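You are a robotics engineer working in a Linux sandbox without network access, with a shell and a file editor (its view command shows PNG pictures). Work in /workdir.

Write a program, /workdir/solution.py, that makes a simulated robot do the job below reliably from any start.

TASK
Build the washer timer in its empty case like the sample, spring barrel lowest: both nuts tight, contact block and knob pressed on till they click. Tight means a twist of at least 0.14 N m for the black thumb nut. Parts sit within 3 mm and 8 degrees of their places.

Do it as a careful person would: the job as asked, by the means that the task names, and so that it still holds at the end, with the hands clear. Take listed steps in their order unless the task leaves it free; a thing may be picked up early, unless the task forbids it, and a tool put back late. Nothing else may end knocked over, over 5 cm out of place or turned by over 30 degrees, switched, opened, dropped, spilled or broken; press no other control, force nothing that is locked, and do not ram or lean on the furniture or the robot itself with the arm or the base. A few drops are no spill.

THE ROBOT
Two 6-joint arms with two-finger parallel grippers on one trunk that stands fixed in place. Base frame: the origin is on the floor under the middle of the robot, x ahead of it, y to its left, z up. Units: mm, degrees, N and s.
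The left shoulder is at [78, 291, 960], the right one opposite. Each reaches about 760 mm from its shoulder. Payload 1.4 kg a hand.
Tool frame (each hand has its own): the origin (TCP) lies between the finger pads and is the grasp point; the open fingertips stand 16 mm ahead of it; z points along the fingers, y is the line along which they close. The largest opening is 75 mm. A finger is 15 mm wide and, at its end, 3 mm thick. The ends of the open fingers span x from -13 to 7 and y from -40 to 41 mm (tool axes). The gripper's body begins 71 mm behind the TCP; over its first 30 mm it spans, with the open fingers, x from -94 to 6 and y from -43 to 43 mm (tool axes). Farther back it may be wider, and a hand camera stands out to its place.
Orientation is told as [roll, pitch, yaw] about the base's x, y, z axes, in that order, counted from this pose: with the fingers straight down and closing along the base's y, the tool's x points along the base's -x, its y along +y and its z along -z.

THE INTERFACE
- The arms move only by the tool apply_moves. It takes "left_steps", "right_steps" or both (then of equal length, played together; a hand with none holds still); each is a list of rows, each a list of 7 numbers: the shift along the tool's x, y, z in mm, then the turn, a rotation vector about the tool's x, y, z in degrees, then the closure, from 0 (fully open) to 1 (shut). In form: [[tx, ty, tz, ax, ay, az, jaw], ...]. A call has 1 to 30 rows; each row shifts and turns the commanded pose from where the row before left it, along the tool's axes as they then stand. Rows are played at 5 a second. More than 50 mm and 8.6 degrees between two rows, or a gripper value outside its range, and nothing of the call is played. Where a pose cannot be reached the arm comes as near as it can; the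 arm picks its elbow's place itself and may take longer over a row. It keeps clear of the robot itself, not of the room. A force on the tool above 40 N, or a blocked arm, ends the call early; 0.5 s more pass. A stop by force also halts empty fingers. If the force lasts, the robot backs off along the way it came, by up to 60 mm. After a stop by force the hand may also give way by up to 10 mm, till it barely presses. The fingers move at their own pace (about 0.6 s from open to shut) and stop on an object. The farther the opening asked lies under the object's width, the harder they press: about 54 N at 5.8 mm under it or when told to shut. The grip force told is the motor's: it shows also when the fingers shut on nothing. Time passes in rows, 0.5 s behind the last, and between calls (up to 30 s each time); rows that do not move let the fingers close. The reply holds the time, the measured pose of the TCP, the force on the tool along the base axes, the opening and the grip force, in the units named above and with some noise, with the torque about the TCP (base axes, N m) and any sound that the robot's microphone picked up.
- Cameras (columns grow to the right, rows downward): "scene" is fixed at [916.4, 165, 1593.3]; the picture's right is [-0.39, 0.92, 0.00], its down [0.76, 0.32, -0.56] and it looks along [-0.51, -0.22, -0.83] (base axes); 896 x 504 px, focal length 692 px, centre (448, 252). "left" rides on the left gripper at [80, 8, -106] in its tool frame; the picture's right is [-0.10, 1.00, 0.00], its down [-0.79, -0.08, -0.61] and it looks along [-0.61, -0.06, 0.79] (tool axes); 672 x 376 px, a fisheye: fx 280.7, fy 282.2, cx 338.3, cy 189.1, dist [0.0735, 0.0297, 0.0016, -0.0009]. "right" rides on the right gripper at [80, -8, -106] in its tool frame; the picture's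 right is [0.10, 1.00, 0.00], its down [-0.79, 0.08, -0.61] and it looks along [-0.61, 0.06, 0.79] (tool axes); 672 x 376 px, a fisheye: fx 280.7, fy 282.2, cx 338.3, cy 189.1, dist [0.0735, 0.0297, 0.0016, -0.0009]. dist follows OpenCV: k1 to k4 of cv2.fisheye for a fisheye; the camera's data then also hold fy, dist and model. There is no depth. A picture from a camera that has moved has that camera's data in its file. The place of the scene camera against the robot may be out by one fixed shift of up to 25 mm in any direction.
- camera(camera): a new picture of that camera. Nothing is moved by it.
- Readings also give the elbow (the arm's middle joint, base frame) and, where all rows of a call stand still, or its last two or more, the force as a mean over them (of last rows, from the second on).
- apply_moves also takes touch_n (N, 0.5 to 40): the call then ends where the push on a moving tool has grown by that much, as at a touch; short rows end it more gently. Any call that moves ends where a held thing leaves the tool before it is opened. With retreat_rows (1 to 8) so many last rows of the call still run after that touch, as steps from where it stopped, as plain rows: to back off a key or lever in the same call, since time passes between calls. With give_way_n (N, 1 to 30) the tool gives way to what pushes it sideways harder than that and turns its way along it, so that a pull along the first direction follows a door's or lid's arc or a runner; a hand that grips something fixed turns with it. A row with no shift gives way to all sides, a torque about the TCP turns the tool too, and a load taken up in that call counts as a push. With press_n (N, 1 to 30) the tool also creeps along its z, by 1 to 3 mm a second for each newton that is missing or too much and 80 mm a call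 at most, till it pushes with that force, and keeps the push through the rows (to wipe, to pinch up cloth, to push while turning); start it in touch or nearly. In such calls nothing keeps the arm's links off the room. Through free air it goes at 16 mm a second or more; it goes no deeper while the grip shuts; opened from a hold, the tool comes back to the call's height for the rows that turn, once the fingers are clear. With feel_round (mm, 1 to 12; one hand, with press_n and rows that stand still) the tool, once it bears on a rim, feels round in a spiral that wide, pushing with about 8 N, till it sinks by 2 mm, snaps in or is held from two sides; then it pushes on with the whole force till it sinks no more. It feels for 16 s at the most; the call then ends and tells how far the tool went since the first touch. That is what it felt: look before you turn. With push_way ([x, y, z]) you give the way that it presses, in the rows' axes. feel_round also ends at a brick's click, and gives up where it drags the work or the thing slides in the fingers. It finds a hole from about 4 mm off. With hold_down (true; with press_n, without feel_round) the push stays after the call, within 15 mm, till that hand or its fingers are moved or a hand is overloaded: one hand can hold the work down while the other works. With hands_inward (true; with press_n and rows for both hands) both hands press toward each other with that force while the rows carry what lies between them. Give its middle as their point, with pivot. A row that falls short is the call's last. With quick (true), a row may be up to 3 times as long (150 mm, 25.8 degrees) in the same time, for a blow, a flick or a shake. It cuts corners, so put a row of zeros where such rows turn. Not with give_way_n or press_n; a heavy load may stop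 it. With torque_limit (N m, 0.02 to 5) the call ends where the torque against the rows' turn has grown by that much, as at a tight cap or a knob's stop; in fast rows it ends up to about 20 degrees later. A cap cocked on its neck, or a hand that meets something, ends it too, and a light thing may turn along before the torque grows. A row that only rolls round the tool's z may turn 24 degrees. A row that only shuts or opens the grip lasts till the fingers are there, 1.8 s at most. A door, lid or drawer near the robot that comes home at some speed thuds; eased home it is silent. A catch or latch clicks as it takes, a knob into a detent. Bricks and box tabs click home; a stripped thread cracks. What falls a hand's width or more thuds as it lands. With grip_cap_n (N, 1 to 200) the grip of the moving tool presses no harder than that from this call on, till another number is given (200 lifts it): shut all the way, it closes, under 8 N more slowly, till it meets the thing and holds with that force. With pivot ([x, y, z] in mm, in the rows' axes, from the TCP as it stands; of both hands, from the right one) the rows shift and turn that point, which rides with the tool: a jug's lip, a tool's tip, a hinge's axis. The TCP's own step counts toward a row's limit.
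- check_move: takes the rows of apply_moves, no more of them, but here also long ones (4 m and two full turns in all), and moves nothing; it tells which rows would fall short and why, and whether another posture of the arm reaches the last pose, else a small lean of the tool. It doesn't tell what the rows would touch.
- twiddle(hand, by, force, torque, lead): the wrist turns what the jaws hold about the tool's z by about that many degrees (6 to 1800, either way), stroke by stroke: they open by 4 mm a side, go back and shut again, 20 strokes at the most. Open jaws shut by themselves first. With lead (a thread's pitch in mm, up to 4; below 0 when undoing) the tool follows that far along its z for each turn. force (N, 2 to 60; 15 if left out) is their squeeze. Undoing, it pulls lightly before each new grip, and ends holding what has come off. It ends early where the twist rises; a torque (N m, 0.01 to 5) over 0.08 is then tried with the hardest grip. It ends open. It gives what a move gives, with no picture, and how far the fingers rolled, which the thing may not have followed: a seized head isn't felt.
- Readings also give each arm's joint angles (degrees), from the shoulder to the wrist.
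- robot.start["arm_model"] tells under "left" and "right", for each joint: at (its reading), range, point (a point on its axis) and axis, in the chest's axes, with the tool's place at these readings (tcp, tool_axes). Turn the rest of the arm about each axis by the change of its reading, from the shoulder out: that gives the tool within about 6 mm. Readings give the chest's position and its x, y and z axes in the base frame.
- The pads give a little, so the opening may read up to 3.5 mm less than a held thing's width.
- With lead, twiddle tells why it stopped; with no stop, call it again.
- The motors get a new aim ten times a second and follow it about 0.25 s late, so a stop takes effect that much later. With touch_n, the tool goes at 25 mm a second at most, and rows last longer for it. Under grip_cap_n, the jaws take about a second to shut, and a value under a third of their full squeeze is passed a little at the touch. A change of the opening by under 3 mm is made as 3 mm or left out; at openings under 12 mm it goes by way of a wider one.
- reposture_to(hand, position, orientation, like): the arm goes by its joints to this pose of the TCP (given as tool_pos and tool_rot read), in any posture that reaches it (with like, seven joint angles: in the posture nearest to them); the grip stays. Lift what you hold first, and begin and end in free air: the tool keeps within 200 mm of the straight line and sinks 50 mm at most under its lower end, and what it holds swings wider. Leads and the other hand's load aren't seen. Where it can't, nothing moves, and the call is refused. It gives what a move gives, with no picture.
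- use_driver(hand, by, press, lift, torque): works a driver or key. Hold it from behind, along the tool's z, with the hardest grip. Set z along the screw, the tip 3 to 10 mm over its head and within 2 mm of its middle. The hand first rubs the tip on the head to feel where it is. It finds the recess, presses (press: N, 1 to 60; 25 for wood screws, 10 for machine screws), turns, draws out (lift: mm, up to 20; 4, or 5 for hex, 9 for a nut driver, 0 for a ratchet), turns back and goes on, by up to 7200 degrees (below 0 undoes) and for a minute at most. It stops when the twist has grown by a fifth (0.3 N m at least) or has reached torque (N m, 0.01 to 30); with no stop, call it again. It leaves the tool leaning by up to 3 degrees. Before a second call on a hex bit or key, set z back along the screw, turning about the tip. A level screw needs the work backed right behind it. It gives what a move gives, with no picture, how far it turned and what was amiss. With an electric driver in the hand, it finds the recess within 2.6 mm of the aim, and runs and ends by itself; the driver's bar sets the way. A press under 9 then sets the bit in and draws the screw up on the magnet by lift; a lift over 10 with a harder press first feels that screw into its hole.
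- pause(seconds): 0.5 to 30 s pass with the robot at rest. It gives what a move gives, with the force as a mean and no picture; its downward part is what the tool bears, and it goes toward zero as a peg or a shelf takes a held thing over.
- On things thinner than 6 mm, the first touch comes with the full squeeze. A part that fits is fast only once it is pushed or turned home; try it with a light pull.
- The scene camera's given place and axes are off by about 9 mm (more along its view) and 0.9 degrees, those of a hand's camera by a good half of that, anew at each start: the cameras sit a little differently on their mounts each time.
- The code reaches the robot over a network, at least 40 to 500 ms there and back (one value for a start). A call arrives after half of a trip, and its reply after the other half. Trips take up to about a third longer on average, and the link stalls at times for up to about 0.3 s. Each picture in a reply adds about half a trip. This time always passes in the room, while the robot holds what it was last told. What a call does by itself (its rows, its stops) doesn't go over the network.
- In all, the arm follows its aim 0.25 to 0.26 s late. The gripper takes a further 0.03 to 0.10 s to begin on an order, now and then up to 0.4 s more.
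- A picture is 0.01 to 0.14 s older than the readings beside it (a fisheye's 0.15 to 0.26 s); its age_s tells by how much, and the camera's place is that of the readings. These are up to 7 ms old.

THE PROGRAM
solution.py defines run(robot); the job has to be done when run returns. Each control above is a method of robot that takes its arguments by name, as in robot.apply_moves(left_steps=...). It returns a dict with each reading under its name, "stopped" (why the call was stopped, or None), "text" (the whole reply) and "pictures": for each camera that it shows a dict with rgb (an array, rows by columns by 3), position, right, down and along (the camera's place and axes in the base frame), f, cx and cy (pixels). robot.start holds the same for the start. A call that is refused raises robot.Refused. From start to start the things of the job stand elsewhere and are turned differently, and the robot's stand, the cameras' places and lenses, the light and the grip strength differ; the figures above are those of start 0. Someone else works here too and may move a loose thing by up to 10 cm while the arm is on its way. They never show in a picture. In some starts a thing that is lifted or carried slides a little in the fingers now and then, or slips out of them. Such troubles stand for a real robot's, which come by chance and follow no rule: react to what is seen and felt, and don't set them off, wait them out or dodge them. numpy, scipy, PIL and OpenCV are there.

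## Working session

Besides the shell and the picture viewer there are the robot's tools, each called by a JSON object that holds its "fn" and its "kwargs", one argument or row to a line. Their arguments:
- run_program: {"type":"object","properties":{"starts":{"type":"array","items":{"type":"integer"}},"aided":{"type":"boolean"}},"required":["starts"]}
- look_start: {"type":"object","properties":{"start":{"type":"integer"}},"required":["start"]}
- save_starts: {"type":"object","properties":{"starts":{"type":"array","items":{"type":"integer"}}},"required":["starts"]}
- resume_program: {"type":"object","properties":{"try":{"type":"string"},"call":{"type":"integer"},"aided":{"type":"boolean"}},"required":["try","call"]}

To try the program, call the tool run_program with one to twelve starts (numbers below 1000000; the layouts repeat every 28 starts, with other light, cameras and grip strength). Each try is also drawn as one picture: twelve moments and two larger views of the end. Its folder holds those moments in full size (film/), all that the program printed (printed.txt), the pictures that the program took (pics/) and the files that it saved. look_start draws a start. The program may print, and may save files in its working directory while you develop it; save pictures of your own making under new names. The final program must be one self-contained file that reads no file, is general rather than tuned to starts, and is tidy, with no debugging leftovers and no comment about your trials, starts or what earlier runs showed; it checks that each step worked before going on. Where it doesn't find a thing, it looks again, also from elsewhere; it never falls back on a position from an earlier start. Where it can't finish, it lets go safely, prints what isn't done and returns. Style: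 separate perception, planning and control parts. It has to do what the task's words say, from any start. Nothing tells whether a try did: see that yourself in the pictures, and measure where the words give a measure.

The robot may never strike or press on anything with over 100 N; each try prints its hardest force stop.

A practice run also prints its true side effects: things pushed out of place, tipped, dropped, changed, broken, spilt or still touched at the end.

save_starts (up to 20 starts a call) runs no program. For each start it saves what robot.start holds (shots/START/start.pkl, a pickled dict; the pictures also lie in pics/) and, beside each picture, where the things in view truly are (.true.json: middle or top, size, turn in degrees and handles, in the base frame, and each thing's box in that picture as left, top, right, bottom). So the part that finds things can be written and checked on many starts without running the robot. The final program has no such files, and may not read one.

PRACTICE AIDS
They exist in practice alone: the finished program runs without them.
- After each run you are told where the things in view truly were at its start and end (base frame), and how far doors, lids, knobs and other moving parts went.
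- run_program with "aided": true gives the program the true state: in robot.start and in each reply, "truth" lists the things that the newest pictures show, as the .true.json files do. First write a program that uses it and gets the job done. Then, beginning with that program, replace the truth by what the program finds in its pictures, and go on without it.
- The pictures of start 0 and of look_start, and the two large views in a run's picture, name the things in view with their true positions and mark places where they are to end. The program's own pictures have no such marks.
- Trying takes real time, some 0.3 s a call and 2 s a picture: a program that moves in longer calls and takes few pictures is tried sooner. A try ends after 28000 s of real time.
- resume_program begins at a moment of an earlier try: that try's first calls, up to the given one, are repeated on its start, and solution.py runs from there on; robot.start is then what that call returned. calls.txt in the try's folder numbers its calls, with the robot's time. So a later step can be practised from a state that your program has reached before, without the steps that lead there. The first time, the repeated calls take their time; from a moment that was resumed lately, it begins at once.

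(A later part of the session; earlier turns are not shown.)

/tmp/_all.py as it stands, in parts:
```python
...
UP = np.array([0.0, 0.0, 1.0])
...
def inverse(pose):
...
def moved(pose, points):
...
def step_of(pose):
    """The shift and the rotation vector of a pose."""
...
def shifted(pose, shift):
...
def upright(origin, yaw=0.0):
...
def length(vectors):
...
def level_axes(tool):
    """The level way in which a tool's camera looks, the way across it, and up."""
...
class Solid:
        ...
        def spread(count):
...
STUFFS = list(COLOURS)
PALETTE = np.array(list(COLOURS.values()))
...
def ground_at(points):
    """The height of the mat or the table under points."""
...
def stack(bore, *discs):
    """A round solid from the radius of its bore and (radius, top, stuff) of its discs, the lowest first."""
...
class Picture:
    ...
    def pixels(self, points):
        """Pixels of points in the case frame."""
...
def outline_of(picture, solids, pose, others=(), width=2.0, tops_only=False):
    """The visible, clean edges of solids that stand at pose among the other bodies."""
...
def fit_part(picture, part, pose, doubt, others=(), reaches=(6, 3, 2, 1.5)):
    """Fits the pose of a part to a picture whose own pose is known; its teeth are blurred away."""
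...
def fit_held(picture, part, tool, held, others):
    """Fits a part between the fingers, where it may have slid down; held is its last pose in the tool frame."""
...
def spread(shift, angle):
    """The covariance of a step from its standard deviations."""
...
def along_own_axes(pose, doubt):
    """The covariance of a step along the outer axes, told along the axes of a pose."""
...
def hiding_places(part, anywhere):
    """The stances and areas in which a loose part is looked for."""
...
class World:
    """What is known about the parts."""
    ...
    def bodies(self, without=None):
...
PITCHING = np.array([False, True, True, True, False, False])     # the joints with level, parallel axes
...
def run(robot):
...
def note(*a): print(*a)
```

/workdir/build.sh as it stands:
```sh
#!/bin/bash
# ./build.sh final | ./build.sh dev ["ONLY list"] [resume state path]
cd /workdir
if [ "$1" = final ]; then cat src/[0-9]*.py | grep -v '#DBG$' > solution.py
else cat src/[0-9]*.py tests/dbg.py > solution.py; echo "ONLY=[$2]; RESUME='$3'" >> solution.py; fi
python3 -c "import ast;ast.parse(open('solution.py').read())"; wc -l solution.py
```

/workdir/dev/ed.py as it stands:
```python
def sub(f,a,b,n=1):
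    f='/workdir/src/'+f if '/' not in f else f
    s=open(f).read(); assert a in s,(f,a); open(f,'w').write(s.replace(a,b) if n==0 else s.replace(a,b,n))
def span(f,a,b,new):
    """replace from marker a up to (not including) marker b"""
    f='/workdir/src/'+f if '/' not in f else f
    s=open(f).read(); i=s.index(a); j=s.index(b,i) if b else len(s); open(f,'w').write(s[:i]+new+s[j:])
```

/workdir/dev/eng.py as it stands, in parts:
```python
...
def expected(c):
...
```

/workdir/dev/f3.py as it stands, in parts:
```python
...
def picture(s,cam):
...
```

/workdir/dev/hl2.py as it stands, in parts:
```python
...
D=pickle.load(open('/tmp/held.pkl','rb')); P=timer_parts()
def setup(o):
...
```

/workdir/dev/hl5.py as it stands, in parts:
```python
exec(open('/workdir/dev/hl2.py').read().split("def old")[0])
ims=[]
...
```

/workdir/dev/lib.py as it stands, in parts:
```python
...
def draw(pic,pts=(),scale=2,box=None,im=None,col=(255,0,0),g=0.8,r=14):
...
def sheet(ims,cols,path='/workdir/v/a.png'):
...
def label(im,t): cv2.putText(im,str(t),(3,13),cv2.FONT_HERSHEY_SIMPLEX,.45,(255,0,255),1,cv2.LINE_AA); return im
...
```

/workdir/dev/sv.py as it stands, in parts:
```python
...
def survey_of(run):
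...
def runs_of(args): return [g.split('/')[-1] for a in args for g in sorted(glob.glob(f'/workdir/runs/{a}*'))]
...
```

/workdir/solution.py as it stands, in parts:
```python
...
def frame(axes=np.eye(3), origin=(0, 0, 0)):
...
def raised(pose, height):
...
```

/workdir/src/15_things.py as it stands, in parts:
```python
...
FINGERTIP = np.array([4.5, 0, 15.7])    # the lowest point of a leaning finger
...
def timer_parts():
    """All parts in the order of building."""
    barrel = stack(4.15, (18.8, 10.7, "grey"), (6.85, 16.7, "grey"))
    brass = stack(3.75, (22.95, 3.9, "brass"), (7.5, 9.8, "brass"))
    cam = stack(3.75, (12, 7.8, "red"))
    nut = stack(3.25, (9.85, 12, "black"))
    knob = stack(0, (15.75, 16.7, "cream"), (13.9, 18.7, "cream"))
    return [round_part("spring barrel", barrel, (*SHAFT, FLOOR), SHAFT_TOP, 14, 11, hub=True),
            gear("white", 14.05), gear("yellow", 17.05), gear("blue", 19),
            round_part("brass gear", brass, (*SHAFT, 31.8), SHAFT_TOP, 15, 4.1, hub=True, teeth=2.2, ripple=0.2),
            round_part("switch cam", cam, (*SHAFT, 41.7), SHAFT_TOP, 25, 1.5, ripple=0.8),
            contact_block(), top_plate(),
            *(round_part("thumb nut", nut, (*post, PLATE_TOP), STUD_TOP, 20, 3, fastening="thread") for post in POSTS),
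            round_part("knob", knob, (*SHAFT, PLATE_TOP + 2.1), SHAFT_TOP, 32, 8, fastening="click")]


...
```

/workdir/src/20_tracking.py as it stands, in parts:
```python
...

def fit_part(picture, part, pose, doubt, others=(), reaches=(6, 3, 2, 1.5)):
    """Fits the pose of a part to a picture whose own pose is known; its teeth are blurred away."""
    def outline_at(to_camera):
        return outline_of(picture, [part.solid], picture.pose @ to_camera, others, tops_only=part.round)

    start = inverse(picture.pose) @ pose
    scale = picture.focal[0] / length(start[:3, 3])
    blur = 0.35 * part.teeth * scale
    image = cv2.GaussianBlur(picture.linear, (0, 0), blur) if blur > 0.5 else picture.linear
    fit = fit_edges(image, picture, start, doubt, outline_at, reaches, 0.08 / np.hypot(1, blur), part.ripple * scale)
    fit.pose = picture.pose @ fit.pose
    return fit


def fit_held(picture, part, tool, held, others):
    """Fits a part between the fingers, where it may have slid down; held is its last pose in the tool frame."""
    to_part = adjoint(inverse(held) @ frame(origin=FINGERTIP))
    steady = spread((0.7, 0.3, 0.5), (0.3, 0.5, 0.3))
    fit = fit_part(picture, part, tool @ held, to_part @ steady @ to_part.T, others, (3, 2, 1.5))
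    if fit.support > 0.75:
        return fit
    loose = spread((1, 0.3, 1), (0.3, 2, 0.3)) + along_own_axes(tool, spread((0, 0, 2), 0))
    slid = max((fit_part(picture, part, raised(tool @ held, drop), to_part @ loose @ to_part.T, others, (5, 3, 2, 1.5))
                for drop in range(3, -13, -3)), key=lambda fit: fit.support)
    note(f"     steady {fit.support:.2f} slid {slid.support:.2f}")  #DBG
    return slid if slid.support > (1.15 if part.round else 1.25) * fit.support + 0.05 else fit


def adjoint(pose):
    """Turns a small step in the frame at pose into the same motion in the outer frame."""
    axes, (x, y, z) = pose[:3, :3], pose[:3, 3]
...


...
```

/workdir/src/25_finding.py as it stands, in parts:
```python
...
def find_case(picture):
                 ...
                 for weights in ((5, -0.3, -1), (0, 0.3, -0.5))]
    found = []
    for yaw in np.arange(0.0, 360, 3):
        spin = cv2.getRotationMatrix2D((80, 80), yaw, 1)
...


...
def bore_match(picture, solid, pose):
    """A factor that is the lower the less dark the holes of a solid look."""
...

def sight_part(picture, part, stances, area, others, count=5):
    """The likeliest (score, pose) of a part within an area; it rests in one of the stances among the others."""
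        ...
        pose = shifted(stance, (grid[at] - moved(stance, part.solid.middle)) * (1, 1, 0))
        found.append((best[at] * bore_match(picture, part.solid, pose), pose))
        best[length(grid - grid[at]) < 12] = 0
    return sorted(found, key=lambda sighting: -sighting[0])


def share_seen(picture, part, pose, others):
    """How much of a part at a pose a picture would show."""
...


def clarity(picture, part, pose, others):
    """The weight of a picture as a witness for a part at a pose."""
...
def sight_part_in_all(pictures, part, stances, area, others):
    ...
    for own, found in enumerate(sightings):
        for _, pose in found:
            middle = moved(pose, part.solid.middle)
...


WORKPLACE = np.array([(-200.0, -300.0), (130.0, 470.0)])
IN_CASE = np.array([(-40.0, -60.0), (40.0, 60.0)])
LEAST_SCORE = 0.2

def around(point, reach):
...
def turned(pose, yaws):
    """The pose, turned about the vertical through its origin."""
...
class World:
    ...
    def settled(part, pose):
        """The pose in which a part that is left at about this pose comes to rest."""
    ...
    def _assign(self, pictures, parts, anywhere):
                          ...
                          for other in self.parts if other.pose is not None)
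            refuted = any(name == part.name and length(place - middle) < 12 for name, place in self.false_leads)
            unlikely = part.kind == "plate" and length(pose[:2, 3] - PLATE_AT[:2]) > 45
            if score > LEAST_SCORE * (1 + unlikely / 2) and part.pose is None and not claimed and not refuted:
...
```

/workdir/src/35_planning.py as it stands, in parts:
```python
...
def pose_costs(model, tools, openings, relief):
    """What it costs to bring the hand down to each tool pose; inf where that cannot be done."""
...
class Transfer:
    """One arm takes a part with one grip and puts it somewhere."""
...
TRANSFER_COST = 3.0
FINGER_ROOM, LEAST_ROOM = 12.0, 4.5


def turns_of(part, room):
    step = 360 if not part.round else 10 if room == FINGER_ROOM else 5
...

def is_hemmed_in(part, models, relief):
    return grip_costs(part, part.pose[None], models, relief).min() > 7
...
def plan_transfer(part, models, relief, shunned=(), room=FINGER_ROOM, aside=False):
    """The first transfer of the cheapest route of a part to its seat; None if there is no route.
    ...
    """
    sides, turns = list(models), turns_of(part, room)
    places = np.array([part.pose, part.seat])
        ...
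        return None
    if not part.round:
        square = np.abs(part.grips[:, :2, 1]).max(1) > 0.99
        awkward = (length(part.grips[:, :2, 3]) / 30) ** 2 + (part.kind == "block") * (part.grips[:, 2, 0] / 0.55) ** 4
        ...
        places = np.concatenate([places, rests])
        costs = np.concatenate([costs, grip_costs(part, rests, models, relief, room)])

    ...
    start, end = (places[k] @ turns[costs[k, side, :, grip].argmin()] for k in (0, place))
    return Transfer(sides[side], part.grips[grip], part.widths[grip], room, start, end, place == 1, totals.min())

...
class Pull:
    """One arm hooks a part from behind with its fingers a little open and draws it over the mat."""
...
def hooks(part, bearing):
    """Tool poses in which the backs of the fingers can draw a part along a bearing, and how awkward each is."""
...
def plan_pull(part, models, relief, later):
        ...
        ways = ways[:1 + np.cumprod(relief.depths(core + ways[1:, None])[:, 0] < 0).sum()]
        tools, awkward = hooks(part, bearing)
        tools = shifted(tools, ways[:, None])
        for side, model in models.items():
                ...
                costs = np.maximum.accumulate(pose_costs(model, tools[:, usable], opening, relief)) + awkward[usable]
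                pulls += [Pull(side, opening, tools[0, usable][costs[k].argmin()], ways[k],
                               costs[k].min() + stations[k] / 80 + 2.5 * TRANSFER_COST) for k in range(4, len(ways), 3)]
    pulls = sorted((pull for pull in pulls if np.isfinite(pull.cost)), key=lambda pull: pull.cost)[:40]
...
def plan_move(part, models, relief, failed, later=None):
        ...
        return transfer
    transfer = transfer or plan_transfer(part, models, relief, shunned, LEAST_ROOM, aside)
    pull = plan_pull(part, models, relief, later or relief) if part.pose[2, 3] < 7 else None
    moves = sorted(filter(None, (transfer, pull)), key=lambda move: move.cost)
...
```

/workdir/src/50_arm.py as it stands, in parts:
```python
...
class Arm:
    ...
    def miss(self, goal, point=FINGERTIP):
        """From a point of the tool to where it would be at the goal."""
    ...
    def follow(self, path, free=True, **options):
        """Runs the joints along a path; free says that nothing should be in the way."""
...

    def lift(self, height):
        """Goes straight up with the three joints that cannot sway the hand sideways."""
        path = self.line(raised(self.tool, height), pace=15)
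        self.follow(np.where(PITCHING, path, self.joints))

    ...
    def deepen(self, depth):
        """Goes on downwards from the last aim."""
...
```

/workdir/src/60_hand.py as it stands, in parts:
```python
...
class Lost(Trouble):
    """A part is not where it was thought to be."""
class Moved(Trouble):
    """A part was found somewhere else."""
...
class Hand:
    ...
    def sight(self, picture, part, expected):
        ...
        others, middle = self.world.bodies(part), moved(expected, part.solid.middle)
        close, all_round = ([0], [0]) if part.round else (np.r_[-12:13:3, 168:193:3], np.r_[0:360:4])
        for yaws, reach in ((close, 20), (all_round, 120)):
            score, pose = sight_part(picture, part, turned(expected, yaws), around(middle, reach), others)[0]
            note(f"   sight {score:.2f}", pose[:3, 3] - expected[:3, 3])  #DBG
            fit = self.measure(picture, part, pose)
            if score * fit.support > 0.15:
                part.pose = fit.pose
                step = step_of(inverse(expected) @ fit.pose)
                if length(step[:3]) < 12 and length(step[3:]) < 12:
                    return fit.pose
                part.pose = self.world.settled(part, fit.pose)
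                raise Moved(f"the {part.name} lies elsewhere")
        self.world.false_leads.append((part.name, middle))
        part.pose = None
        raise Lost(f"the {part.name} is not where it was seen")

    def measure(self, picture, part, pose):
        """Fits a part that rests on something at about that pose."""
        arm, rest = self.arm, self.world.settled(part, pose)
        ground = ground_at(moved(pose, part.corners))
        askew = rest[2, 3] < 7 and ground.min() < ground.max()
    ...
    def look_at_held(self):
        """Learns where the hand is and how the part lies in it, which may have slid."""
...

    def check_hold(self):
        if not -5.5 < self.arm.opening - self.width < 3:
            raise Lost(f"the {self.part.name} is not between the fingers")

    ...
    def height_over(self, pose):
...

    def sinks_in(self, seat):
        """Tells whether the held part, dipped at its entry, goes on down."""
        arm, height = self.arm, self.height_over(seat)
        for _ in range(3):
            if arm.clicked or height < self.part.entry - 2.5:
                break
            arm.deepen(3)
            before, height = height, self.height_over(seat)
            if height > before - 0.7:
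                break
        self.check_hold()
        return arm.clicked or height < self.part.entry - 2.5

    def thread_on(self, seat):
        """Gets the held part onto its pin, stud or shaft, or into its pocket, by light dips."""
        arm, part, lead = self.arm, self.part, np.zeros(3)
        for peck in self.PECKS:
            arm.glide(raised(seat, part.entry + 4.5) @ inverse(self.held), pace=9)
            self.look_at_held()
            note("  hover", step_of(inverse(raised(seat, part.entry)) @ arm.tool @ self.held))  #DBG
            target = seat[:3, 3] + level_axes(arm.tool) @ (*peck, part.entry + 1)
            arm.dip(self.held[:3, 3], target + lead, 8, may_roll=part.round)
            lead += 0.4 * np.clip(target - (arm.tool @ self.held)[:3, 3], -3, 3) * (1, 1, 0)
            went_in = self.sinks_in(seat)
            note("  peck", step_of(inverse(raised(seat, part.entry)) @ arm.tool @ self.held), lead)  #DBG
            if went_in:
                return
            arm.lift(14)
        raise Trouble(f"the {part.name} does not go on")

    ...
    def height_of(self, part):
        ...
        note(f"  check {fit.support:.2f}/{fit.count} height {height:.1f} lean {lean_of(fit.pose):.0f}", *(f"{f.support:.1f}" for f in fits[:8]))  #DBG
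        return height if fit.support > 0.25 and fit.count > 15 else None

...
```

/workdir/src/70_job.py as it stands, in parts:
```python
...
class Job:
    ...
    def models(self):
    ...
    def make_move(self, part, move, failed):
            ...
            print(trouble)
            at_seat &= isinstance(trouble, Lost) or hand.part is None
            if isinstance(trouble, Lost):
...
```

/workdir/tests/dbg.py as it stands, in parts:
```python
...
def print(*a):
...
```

```bash
cd /workdir/dev; python3 - <<'EOF'
from ed import *
# --- finder
sub('25_finding.py','''def sight_part(picture, part, stances, area, others, count=5):''','''def outline_match(picture, part, pose, others):
    """The share of a part's outline that a picture shows at about a pose."""
    doubt = along_own_axes(pose, spread((2, 2, 1), (0.5, 0.5, 0.01 if part.round else 3)))
    return fit_part(picture, part, pose, doubt, others, (3, 2, 1.5)).support


def sight_part(picture, part, stances, area, others, count=8):''')
sub('25_finding.py','''        found.append((best[at] * bore_match(picture, part.solid, pose), pose))
        best[length(grid - grid[at]) < 12] = 0''','''        score = best[at] * bore_match(picture, part.solid, pose)
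        found.append((score * outline_match(picture, part, pose, others) if score > 0.08 else 0, pose))
        best[length(grid - grid[at]) < 8] = 0''')
sub('25_finding.py','LEAST_SCORE = 0.2','LEAST_SCORE, SURE_SCORE = 0.15, 0.35')
sub('25_finding.py','''            refuted = any(name == part.name and length(place - middle) < 12 for name, place in self.false_leads)
''','''            refuted = score < SURE_SCORE and any(name == part.name and length(place - middle) < 12
                                                 for name, place in self.false_leads)
''')
span('60_hand.py','        close, all_round = ([0], [0])','    def measure(','''        close, all_round = ([0], [0]) if part.round else (np.r_[-12:13:3, 168:193:3], np.r_[0:360:4])
        score, pose = sight_part(picture, part, turned(expected, close), around(middle, 20), others)[0]
        note(f"   sight {score:.2f}", pose[:3, 3] - expected[:3, 3])  #DBG
        if score < SURE_SCORE:
            farther = sight_part(picture, part, turned(expected, all_round), around(middle, 120), others)[0]
            note(f"   sight {farther[0]:.2f}", farther[1][:3, 3] - expected[:3, 3])  #DBG
            if farther[0] > max(1.5 * score, LEAST_SCORE):
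                score, pose = farther
        if score < 0.7 * LEAST_SCORE:
            self.world.false_leads.append((part.name, middle))
            part.pose = None
            raise Lost(f"the {part.name} is not where it was seen")
        part.pose = self.measure(picture, part, pose).pose
        step = step_of(inverse(expected) @ part.pose)
        if length(step[:3]) > 12 or length(step[3:]) > 12:
            part.pose = self.world.settled(part, part.pose)
            raise Moved(f"the {part.name} lies elsewhere")
        return part.pose

''')
# --- threading
sub('50_arm.py','''    def lift(self, height):''','''    def lift(self, height, **options):''')
sub('50_arm.py','''self.follow(np.where(PITCHING, path, self.joints))''','''self.follow(np.where(PITCHING, path, self.joints), **options)''')
span('60_hand.py','    def sinks_in(self, seat):','    def thread_on(','''    def sinks_in(self, seat):
        """Tells whether the held part, dipped at its entry, goes on down."""
        arm, part, height = self.arm, self.part, self.height_over(seat)
        inside = part.entry - (4.5 if part.entry > 12 else 2.5)
        for _ in range(3):
            if arm.clicked or height < inside:
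                break
            arm.deepen(3)
            before, height = height, self.height_over(seat)
            if height > before - 0.7:
                break
        self.check_hold()
        if part.fastening == "thread" and height < inside:      # a nut that is not on its stud would fall
            self.look_at_held()
            return self.height_over(seat) < inside + 0.5 and length((arm.tool @ self.held - seat)[:2, 3]) < 3.2
        return arm.clicked or height < inside

    def is_caught(self):
        """Lifts the held part off its entry; tells whether it stays there, as a nut that has taken its thread."""
        before = self.arm.tool
        self.arm.lift(14, free=False)
        return self.part.fastening == "thread" and -self.arm.miss(before)[2] < 5

''')
sub('60_hand.py','''            if went_in:
                return
            arm.lift(14)
''','''            if went_in or self.is_caught():
                return
''')
sub('60_hand.py','fit.support > 0.25 and fit.count > 15','fit.support > 0.38 and fit.count > 15')
sub('60_hand.py','''    def check_hold(self):
        if not -5.5 < self.arm.opening - self.width < 3:
''','''    def holds(self):
        return self.part is not None and -5.5 < self.arm.opening - self.width < 3

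    def check_hold(self):
        if not self.holds():
''')
sub('70_job.py','at_seat &= isinstance(trouble, Lost) or hand.part is None','at_seat &= not hand.holds()')
# --- wedging
sub('35_planning.py','FINGER_ROOM, LEAST_ROOM = 12.0, 4.5','FINGER_ROOM, LEAST_ROOM = 12.0, 4.5\nWEDGING = -2.0      # a finger that goes into a narrow gap shoves the part aside')
span('35_planning.py','def turns_of(','def is_hemmed_in','''def turns_of(part, step):
    return upright(np.zeros(3), np.arange(0.0, 360, step if part.round else 360))


def grip_costs(part, places, models, relief, room=FINGER_ROOM, step=10):
    """The costs of holding a part, by place, arm, turn and grip."""
    tools = places[:, None, None] @ turns_of(part, step)[:, None] @ part.grips
    return np.stack([pose_costs(model, tools, part.widths + room, relief) for model in models.values()], 1)


''')
span('35_planning.py','    sides, turns = list(models), turns_of(part, room)','    if not part.round:\n        square','''    step = 10 if room == FINGER_ROOM else 5
    sides, turns, places = list(models), turns_of(part, step), np.array([part.pose, part.seat])
    costs = grip_costs(part, places[:1], models, relief, room, step)
    if not np.isfinite(costs.min()):
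        return None
    costs = np.concatenate([costs, grip_costs(part, places[1:], models, relief, max(room, LEAST_ROOM), step)])
''')
sub('35_planning.py','grip_costs(part, rests, models, relief, room)])','grip_costs(part, rests, models, relief, step=step)])')
sub('35_planning.py','''    return Transfer(sides[side], part.grips[grip], part.widths[grip], room, start, end, place == 1, totals.min())''','''    return Transfer(sides[side], part.grips[grip], part.widths[grip], max(room, LEAST_ROOM), start, end, place == 1,
                    totals.min())''')
sub('35_planning.py','''    transfer = transfer or plan_transfer(part, models, relief, shunned, LEAST_ROOM, aside)
''','''    for room in (LEAST_ROOM, WEDGING):
        transfer = transfer or plan_transfer(part, models, relief, shunned, room, aside)
''')
sub('35_planning.py','''        tools, awkward = hooks(part, bearing)
''','''        off_mat = np.cumsum((ground_at(core + ways[:, None]) < ground_at(middle)).any(-1)) > 0     # it may flip there
        tools, awkward = hooks(part, bearing)
''')
sub('35_planning.py','''                pulls += [Pull(side, opening, tools[0, usable][costs[k].argmin()], ways[k],
                               costs[k].min() + stations[k] / 80 + 2.5 * TRANSFER_COST) for k in range(4, len(ways), 3)]''','''                costs += (stations[:len(ways)] / 80 + 10 * off_mat + 2.5 * TRANSFER_COST)[:, None]
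                pulls += [Pull(side, opening, tools[0, usable][costs[k].argmin()], ways[k], costs[k].min())
                          for k in range(4, len(ways), 3)]''')
EOF
python3 b2.py 14 20; (OMP_NUM_THREADS=1 timeout 560 python3 sv.py 025)
```

```text
14
    OK
    6s
    ('early', 'thumb nut', array([ 72., -74.]), ('left', 4.5, '50/-94', '50/-70', array([-90., 110.]), np.float64(22.4)))
20
    OK
    7s
    ('early', 'thumb nut', array([-30., -91.]), ('PULL', 'right', '35/-20', 0, array([-57.,   0.,   0.]), np.float64(10.9)))
40 7 37s 1/0.71 1/0.33 1/0.60 8/0.74 6/0.30 8/0.70 switch cam WRONG[-85. 213.   4.][array([-81., 220.,   4.])] 8/0.42 1/0.42 1/0.60 1/0.22 1/0.74
41 7 38s 2/0.75 1/0.71 9/0.57 yellow gear WRONG[-72. 291.   4.][array([-65., 296.,   6.])] 2/0.71 8/0.79 8/0.62 1/0.52 2/0.44 0/0.61 1/0.61 8/0.56 knob WRONG[ 32. 100.   9.][array([ 28., 107.,   9.])]
42 7 40s 8/0.47 3/0.63 1/0.75 9/0.67 blue gear WRONG[-28. 304.   4.][array([-19., 302.,   6.])] 0/0.76 5/0.57 7/0.38 8/0.29 top plate WRONG[-107. -187.   12.][array([-106., -195.,   12.])] 2/0.51 1/0.42 9/0.70 knob WRONG[-35. 229.   9.][array([-26., 226.,   9.])]
43 7 42s sprin MISSING 2/0.45 7/0.57 8/0.64 0/0.84 8/0.49 switch cam WRONG[-76.  58.   4.][array([-69.,  62.,   4.])] 7/0.43 1/0.40 0/0.56 1/0.49 2/0.73
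44 7 39s 0/0.34 1/0.36 1/0.61 8/0.62 blue gear WRONG[ 18. 362.   4.][array([ 25., 365.,   4.])] 8/0.83 8/0.68 switch cam WRONG[-80. -52.   4.][array([-76., -45.,   4.])] 0/0.43 1/0.53 0/0.46 1/0.42 8/0.62
45 7 40s 1/0.72 0/0.70 9/0.57 yellow gear WRONG[-12. 400.   4.][array([ -4., 396.,   4.])] 8/0.77 8/0.83 brass gear WRONG[ 15. 161.   5.][array([ 22., 156.,   5.])] 8/0.62 8/0.24 contact block WRONG[ 72. 256.   6.][array([ 66., 261.,   6.])] 0/0.46 9/0.59 thumb nut WRONG[-98.   8.   6.][array([-93.,  15.,   6.]), array([-106.,   88.,    6.])] 0/0.58 3/0.50
46 7 38s 1/0.67 1/0.91 8/0.78 9/0.63 blue gear WRONG[ 10. 230.   7.][array([  6., 222.,   7.])] 8/0.63 9/0.67 switch cam WRONG[-70. -71.   4.][array([-71., -79.,   4.])] 8/0.50 contact block WRONG[-159.   -4.    6.][array([-151.,   -1.,    6.])] 7/0.49 1/0.61 0/0.48 1/0.63
47 7 38s 9/0.60 spring barrel WRONG[-67. 119.   8.][array([-59., 114.,   8.])] 2/0.54 7/0.58 7/0.56 0/0.60 1/0.65 8/0.50 contact block WRONG[-130.  -57.    6.][array([-122.,  -56.,    6.])] 0/0.43 1/0.62 1/0.61 7/0.41
48 7 38s 6/0.64 0/0.83 1/0.75 8/0.67 blue gear WRONG[-125.   12.    7.][array([-117.,   11.,    7.])] 0/0.86 8/0.60 1/0.49 1/0.37 8/0.58 1/0.53 5/0.86
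49 7 39s 1/0.75 1/0.56 8/0.68 1/0.66 2/0.74 0/0.68 9/0.55 contact block WRONG[-119.  281.    6.][array([-114.,  288.,    6.])] 8/0.46 1/0.49 1/0.46 4/0.53
50 7 37s 0/0.62 7/0.67 9/0.65 yellow gear WRONG[ 59. 244.   7.][array([ 63., 236.,   7.])] 9/0.72 blue gear WRONG[-29. 187.   7.][array([-38., 186.,   7.])] 0/0.81 8/0.53 switch cam WRONG[ 32. 118.   4.][array([ 35., 110.,   4.])] 7/0.50 8/0.44 top plate WRONG[-115. -194.   12.][array([-107., -195.,   12.])] 1/0.63 1/0.48 2/0.60
51 7 37s 1/0.73 0/0.58 8/0.76 yellow gear WRONG[-19. 126.   7.][array([-15., 133.,   7.])] 8/0.58 blue gear WRONG[45. 93.  7.][array([ 49., 100.,   7.])] 4/0.79 0/0.65 6/0.19 7/0.49 1/0.53 0/0.50 0/0.80
```

```bash
cd /workdir/dev; python3 - <<'EOF'
from ed import *
span('25_finding.py','    found = []\n    for _ in range(count):','def share_seen','''    peaks = best * (best == cv2.dilate(best, np.ones((11, 11))))
    found = []
    for at in zip(*np.unravel_index(np.argsort(-peaks, None)[:count], peaks.shape)):
        stance = stances[stance_at[at]]
        pose = shifted(stance, (grid[at] - moved(stance, part.solid.middle)) * (1, 1, 0))
        score = peaks[at] * bore_match(picture, part.solid, pose)
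        found.append((score * outline_match(picture, part, pose, others) if score > 0.08 else 0, pose))
    return sorted(found, key=lambda sighting: -sighting[0])


''')
span('25_finding.py','        for _, pose in found:','WORKPLACE =','''        for score, pose in found:
            middle = moved(pose, part.solid.middle)
            votes = np.array([max(vote * (length(moved(other, part.solid.middle) - middle) < 9) for vote, other in seen)
                              for seen in sightings])
            if score > 0 and score == votes[own]:
                weights = np.array([clarity(picture, part, pose, others) for picture in pictures])
                if (votes * weights).argmax() == own:
                    rated.append((votes @ weights / (weights.sum() + 0.05), pose))
    return rated


''')
EOF
(OMP_NUM_THREADS=1 timeout 570 python3 sv.py 024 025)
```

```text
29 5 23s 1/0.51 1/0.62 1/0.76 1/0.65 5/0.40 1/0.62 0/0.44 1/0.16 0/0.47 1/0.43 0/0.66
28 5 23s 5/0.51 5/0.32 8/0.29 1/0.74 1/0.82 1/0.55 1/0.40 2/0.19 2/0.61 2/0.45 2/0.46
31 5 22s 3/0.72 2/0.35 3/0.76 2/0.69 2/0.85 3/0.68 4/0.42 top p MISSING 3/0.55 3/0.44 3/0.52
30 5 23s 1/0.79 0/0.72 1/0.78 0/0.55 0/0.84 1/0.64 0/0.37 top p MISSING 0/0.57 1/0.51 1/0.57
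33 5 23s 3/0.77 2/0.49 0/0.75 1/0.68 1/0.66 0/0.56 3/0.45 top p MISSING 2/0.48 3/0.39 3/0.61
32 5 24s 1/0.72 1/0.42 1/0.61 2/0.72 0/0.88 2/0.60 1/0.47 top p MISSING 0/0.53 1/0.51 1/0.73
35 5 24s 1/0.72 2/0.51 1/0.62 3/0.65 2/0.39 1/0.60 1/0.44 top p MISSING 1/0.58 1/0.38 1/0.61
34 5 25s 1/0.76 2/0.55 1/0.46 1/0.59 2/0.48 1/0.65 1/0.30 1/0.17 1/0.63 1/0.33 1/0.67
36 5 24s 1/0.64 0/0.79 0/0.43 1/0.58 0/0.82 1/0.62 1/0.48 1/0.30 1/0.48 1/0.27 1/0.67
37 5 24s 6/0.58 3/0.58 2/0.26 3/0.64 3/0.86 2/0.68 3/0.52 top p MISSING 3/0.59 5/0.23 4/0.40
39 5 24s 3/0.46 1/0.84 1/0.77 7/0.52 11/0.23 brass gear WRONG[ 31. 224.   5.][array([ 41., 220.,   5.])] 9/0.56 switch cam WRONG[-28. 380.   1.][array([-19., 377.,   1.])] 6/0.32 1/0.23 1/0.58 5/0.55 8/0.24
38 5 24s 1/0.55 3/0.81 1/0.69 1/0.76 1/0.80 1/0.66 1/0.32 2/0.21 0/0.58 0/0.55 2/0.34
40 7 35s 1/0.71 1/0.33 1/0.60 1/0.74 2/0.29 2/0.67 1/0.39 1/0.42 1/0.60 1/0.18 1/0.74
41 7 35s 2/0.75 1/0.71 1/0.56 2/0.71 1/0.78 0/0.60 1/0.52 2/0.44 0/0.61 1/0.61 1/0.52
42 7 34s 1/0.47 3/0.63 1/0.75 3/0.66 0/0.76 5/0.57 1/0.38 1/0.27 2/0.51 1/0.42 2/0.67
43 7 36s sprin MISSING 2/0.45 2/0.57 0/0.61 0/0.84 0/0.49 1/0.42 1/0.40 0/0.56 1/0.49 2/0.73
44 7 33s 0/0.34 1/0.36 1/0.62 1/0.62 0/0.82 0/0.67 0/0.43 1/0.53 0/0.46 1/0.42 1/0.60
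45 7 35s 1/0.72 0/0.70 1/0.57 0/0.77 1/0.83 0/0.60 1/0.17 0/0.46 0/0.58 1/0.56 3/0.48
46 7 32s 1/0.67 1/0.91 1/0.77 1/0.63 0/0.62 1/0.67 0/0.46 1/0.48 1/0.61 0/0.48 1/0.63
47 7 34s 1/0.58 2/0.54 1/0.57 1/0.52 0/0.60 1/0.65 1/0.50 0/0.43 1/0.62 1/0.61 1/0.40
48 7 33s 6/0.64 0/0.83 1/0.75 1/0.65 0/0.86 3/0.59 1/0.49 1/0.37 4/0.58 1/0.53 5/0.86
49 7 34s 1/0.75 1/0.56 1/0.68 1/0.66 2/0.74 0/0.68 1/0.50 0/0.46 1/0.49 1/0.46 4/0.53
50 7 33s 0/0.62 1/0.67 1/0.57 1/0.72 0/0.81 2/0.49 1/0.49 2/0.44 1/0.63 1/0.48 2/0.60
51 7 32s 1/0.73 0/0.58 0/0.76 1/0.57 4/0.79 0/0.65 6/0.19 0/0.47 1/0.53 0/0.50 0/0.80
```

```bash
cd /workdir/dev; cat > sv3.py <<'EOF'
exec(open('/workdir/dev/sv.py').read().split("def check")[0])
ims=[]
for a in sys.argv[1:]:
    st,k=a.split(':'); run=runs_of([st])[0]; L,S,pics,truth,base=survey_of(run); W=World(); W.base=base; p=W.parts[int(k)]
    for t in [moved(S,t['centre']) for t in truth if p.name in t['name'] and 'sample' not in t['name']]:
        stances,area=hiding_places(p,False)[0]
        pose=shifted(stances[0],t-moved(stances[0],p.solid.middle))
        for pic in pics:
            c=clarity(pic,p,pose,W.bodies())
            if c<0.1: continue
            sc,q=sight_part(pic,p,stances,around(t,6),W.bodies())[0]
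            u=pic.pixels(t); ims.append(label(draw(pic,[],3,(*(u-35),*(u+35))),f'{run[-2:]} c{c:.1f} s{sc:.2f} o{outline_match(pic,p,q,W.bodies()):.2f}'))
        print(run,p.name,t)
sheet(ims,7)
EOF
python3 sv3.py 025_start43:0 025_start40:8 025_start45:6 025_start51:6 025_start40:1 025_start44:0
```

```text
025_start43 spring barrel [ 67.9 115.3   8. ]
025_start40 thumb nut [-156.3 -144.5    6. ]
025_start40 thumb nut [-96.2  296.03   4.  ]
025_start45 contact block [ 65.9 261.3   6. ]
025_start51 contact block [ 35.9 293.3   6. ]
025_start40 white gear [ 42.39 379.47   4.  ]
025_start44 spring barrel [74.92 -3.78  8.  ]
```

View /workdir/v/a.png

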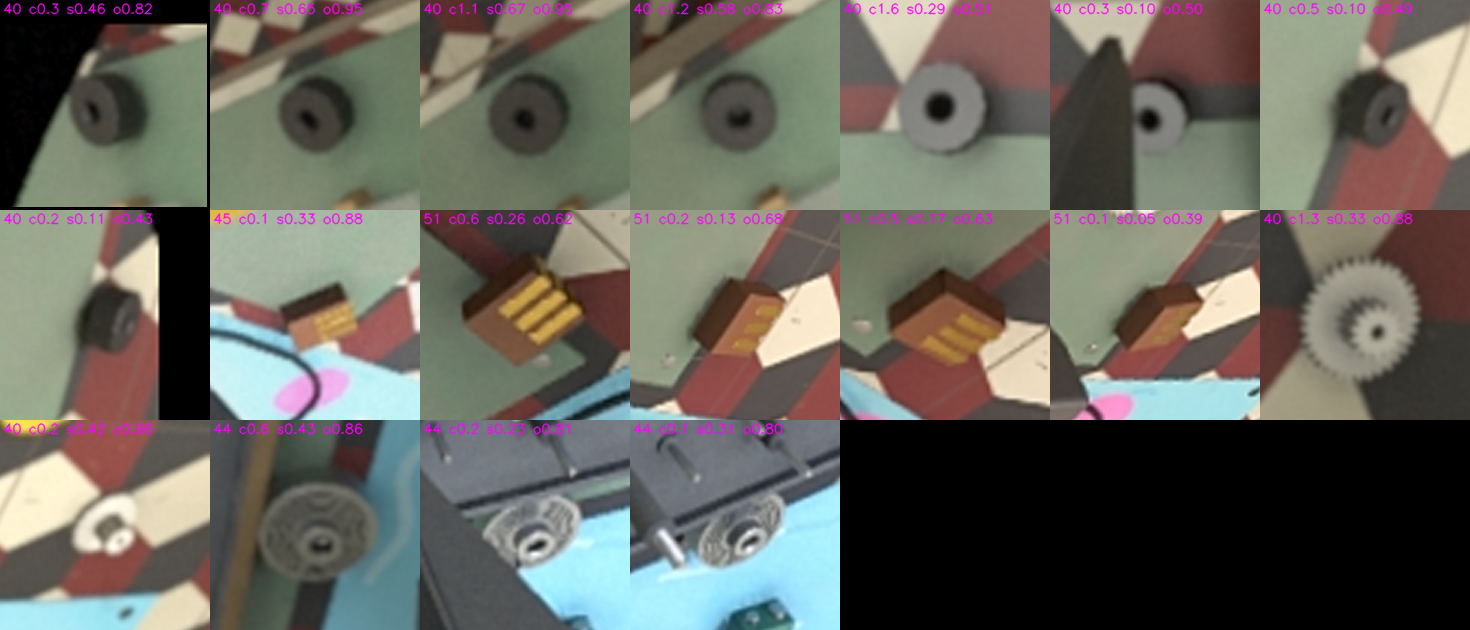

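```bash
cd /workdir/dev; cat > hl7.py <<'EOF'
exec(open('/workdir/dev/hl2.py').read().split("def one")[0])
def one(i):
    o=D[i]; pic,part,tool,true,others=setup(o); rng=np.random.default_rng(i); ax=level_axes(tool); res=[]
    for slide in (0,0,4,8):
        start=shifted(true,ax@(rng.normal(size=3)*(1,0.3,0.8))+slide*UP)
        fit=fit_held(pic,part,tool,inverse(tool)@start,others)
        res.append([*((moved(fit.pose,part.solid.middle)-o['true'])@ax),fit.support,fit.count])
    return res
def note(*a): pass
I=[i for i,o in enumerate(D) if o['k'] in (8,9)]
for col in (.17,.3,np.nan):
    PALETTE[STUFFS.index('black')]=col
    R=np.array(mp.Pool(2).map(one,I)); e=length(R[...,:3])
    print(col,(e>2.5).mean(0),e.mean(0),np.percentile(R[:,0,3],[5,20,50]))
    if col==.17: bad=np.argsort(R[:,0,3])[:14]
PALETTE[STUFFS.index('black')]=.17
ims=[]
for b in bad:
    o=D[I[b]]; pic,part,tool,true,others=setup(o); u=pic.pixels(o['true']); ol=outline_of(pic,[part.solid],true,others,tops_only=True)
    ims.append(label(draw(pic,pic.pixels(moved(true,ol.points)),2.5,(*(u-45),*(u+45)),r=8),f"{o['run'][-2:]} {o['n']} {R[b,0,3]:.2f}"))
sheet(ims,7)
EOF
OMP_NUM_THREADS=1 python3 hl7.py
```

```text
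0.17 [0.1  0.02 0.07 0.1 ] [1.11 1.21 1.28 1.52] [0.23 0.34 0.53]
0.3 [0.12 0.05 0.1  0.1 ] [1.41 1.45 1.36 1.52] [0.23 0.34 0.53]
nan [0.05 0.1  0.2  0.12] [1.07 1.4  1.65 1.76] [0.27 0.35 0.6 ]
```

View /workdir/v/a.png

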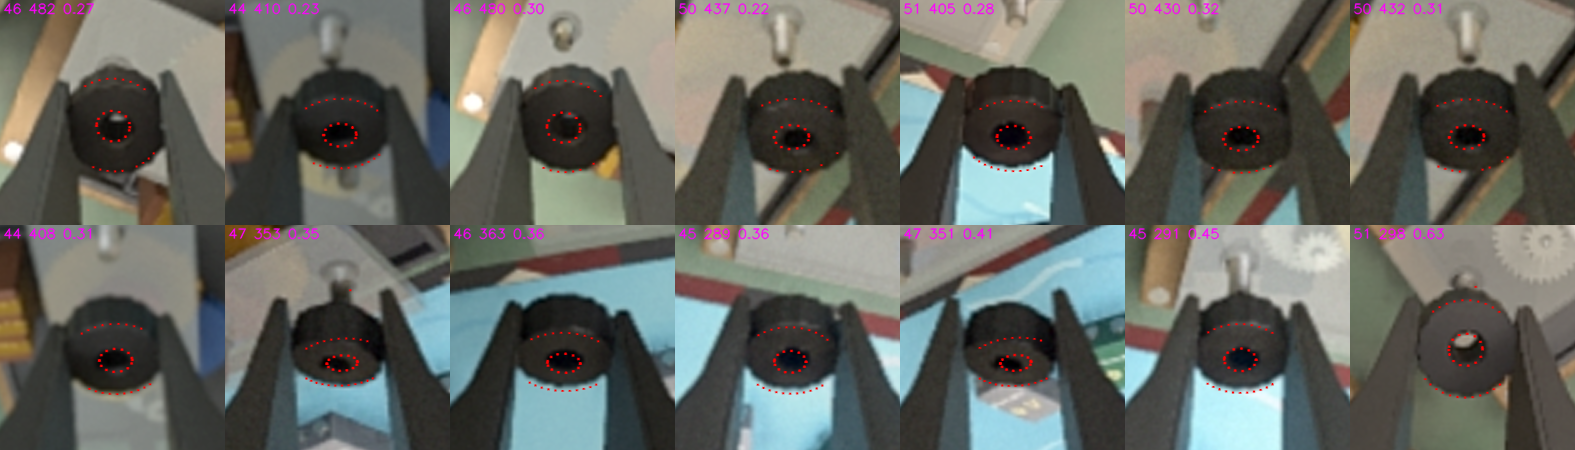

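```bash
cd /workdir/dev; cat > hl8.py <<'EOF'
exec(open('/workdir/dev/hl7.py').read().split("I=[i")[0])
_ol=outline_of; TOPS=True
def outline_of(picture, solids, pose, others=(), width=2.0, tops_only=False): return _ol(picture,solids,pose,others,width,tops_only and TOPS)
_st=setup; BOSS=0
def setup(o):
    pic,part,tool,true,others=_st(o)
    if BOSS and part.name=='thumb nut': part.solid=stack(3.25,(6.5,BOSS,'black'),(9.85,12,'black'))
    return pic,part,tool,true,others
I=[i for i,o in enumerate(D) if o['k'] in (8,9)]
for TOPS,BOSS in ((0,0),(0,2),(0,3),(0,4)):
    R=np.array(mp.Pool(2).map(one,I)); e=length(R[...,:3])
    print(TOPS,BOSS,(e>2.5).mean(0),e.mean(0),np.percentile(R[:,0,3],[5,20,50]),np.median(R[:,3],0))
for k in (0,1,2,3,4,5,10):
  I=[i for i,o in enumerate(D) if o['k']==k]
  for TOPS in (1,0):
    R=np.array(mp.Pool(2).map(one,I)); e=length(R[...,:3])
    print(k,TOPS,(e>2.5).mean(0),e.mean(0),np.percentile(R[:,0,3],[5,20,50]),np.median(R[:,3],0))
EOF
OMP_NUM_THREADS=1 python3 hl8.py
```

```text
0 0 [0.05 0.07 0.1  0.1 ] [1.12 1.39 1.32 1.49] [0.26 0.28 0.45] [ 0.05  0.04 -0.23  0.48 64.  ]
0 2 [0.1  0.07 0.05 0.07] [1.15 1.17 1.2  1.21] [0.28 0.34 0.49] [ 0.3   0.03 -0.35  0.54 62.  ]
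0 3 [0.   0.02 0.05 0.  ] [1.01 1.05 1.03 1.06] [0.32 0.4  0.62] [ 0.03  0.03 -0.18  0.61 62.  ]
0 4 [0.05 0.02 0.15 0.05] [1.05 1.14 1.4  1.24] [0.31 0.4  0.53] [-0.19  0.02  0.08  0.62 62.  ]
0 1 [0.   0.04 0.12 0.12] [1.01 1.19 1.33 1.16] [0.51 0.63 0.78] [ -0.3   -0.23   0.27   0.81 102.5 ]
0 0 [0.   0.04 0.12 0.08] [0.94 1.16 1.26 1.07] [0.37 0.52 0.66] [ -0.31  -0.27   0.35   0.67 143.5 ]
1 1 [0.04 0.04 0.23 0.35] [1.04 1.21 1.64 2.98] [0.34 0.41 0.55] [-0.43  0.04  0.84  0.59 76.5 ]
1 0 [0.   0.04 0.27 0.23] [0.95 1.16 1.86 2.58] [0.3  0.43 0.6 ] [-0.75  0.04  0.83  0.65 96.5 ]
2 1 [0.   0.04 0.3  0.  ] [0.9  0.93 1.94 1.19] [0.6  0.66 0.73] [-0.03 -0.16  0.33  0.74 87.  ]
2 0 [0.04 0.04 0.13 0.  ] [0.98 0.99 1.48 1.18] [0.61 0.66 0.75] [ -0.26  -0.19   0.4    0.75 115.  ]
3 1 [0.04 0.04 0.46 0.25] [1.   1.1  2.4  1.82] [0.48 0.57 0.67] [-0.74 -0.12  1.09  0.7  90.  ]
3 0 [0.04 0.08 0.42 0.29] [1.04 1.18 2.48 1.91] [0.5  0.58 0.68] [ -1.03  -0.14   1.23   0.72 121.  ]
4 1 [0.   0.   0.43 0.  ] [0.74 0.79 2.17 0.92] [0.67 0.7  0.76] [ -0.24   0.05   0.41   0.76 124.  ]
4 0 [0.   0.   0.3  0.04] [0.73 0.87 2.02 1.32] [0.62 0.64 0.71] [ -0.63   0.07   0.62   0.71 155.  ]
5 1 [0.   0.   0.42 0.17] [0.87 0.94 2.04 1.94] [0.72 0.75 0.84] [-0.73 -0.02  0.46  0.85 62.  ]
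5 0 [0.   0.   0.46 0.17] [0.87 0.97 2.15 1.98] [0.71 0.79 0.86] [-0.92 -0.04  0.55  0.87 76.  ]
10 1 [0.08 0.   0.08 0.23] [1.28 0.85 1.63 1.76] [0.26 0.34 0.49] [ 0.54 -0.01 -0.51  0.44 74.  ]
10 0 [0.08 0.   0.08 0.23] [1.21 0.84 1.3  1.77] [0.24 0.31 0.4 ] [  0.56  -0.01  -0.12   0.42 103.  ]
```

```bash
cd /workdir/dev; python3 - <<'EOF'
from ed import *
sub('15_things.py','nut = stack(3.25, (9.85, 12, "black"))','nut = stack(3.25, (6.5, 3, "black"), (9.85, 12, "black"))')
sub('20_tracking.py','''def fit_part(picture, part, pose, doubt, others=(), reaches=(6, 3, 2, 1.5)):
    """Fits the pose of a part to a picture whose own pose is known; its teeth are blurred away."""
    def outline_at(to_camera):
        return outline_of(picture, [part.solid], picture.pose @ to_camera, others, tops_only=part.round)
''','''def fit_part(picture, part, pose, doubt, others, reaches, lifted=False):
    """Fits the pose of a part to a picture whose own pose is known.

    Its teeth are blurred away; the foot of a round part that is not lifted is lost in its shadow.
    """
    def outline_at(to_camera):
        return outline_of(picture, [part.solid], picture.pose @ to_camera, others, tops_only=part.round and not lifted)
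''')
span('20_tracking.py','    to_part = adjoint(inverse(held) @ frame','def adjoint','''    def fit_from(rise, doubt, reaches):
        return fit_part(picture, part, raised(tool @ held, rise), to_part @ doubt @ to_part.T, others, reaches, True)

    to_part = adjoint(inverse(held) @ frame(origin=FINGERTIP))
    fit = fit_from(0, spread((0.7, 0.3, 0.5), (0.3, 0.5, 0.3)), (3, 2, 1.5))
    if fit.support > 0.8:
        return fit
    loose = spread((1, 0.3, 1), (0.3, 2, 0.3)) + along_own_axes(tool, spread((0, 0, 2), 0))
    slid = max((fit_from(rise, loose, (5, 3, 2, 1.5)) for rise in range(3, -13, -3)), key=lambda fit: fit.support)
    note(f"     steady {fit.support:.2f} slid {slid.support:.2f}")  #DBG
    return slid if slid.support > (1.15 if part.round else 1.25) * fit.support + 0.05 else fit


''')
EOF
cd /workdir; ./build.sh dev; python3 -m pyflakes solution.py 2>/dev/null | head
```

```text
2431 solution.py
```

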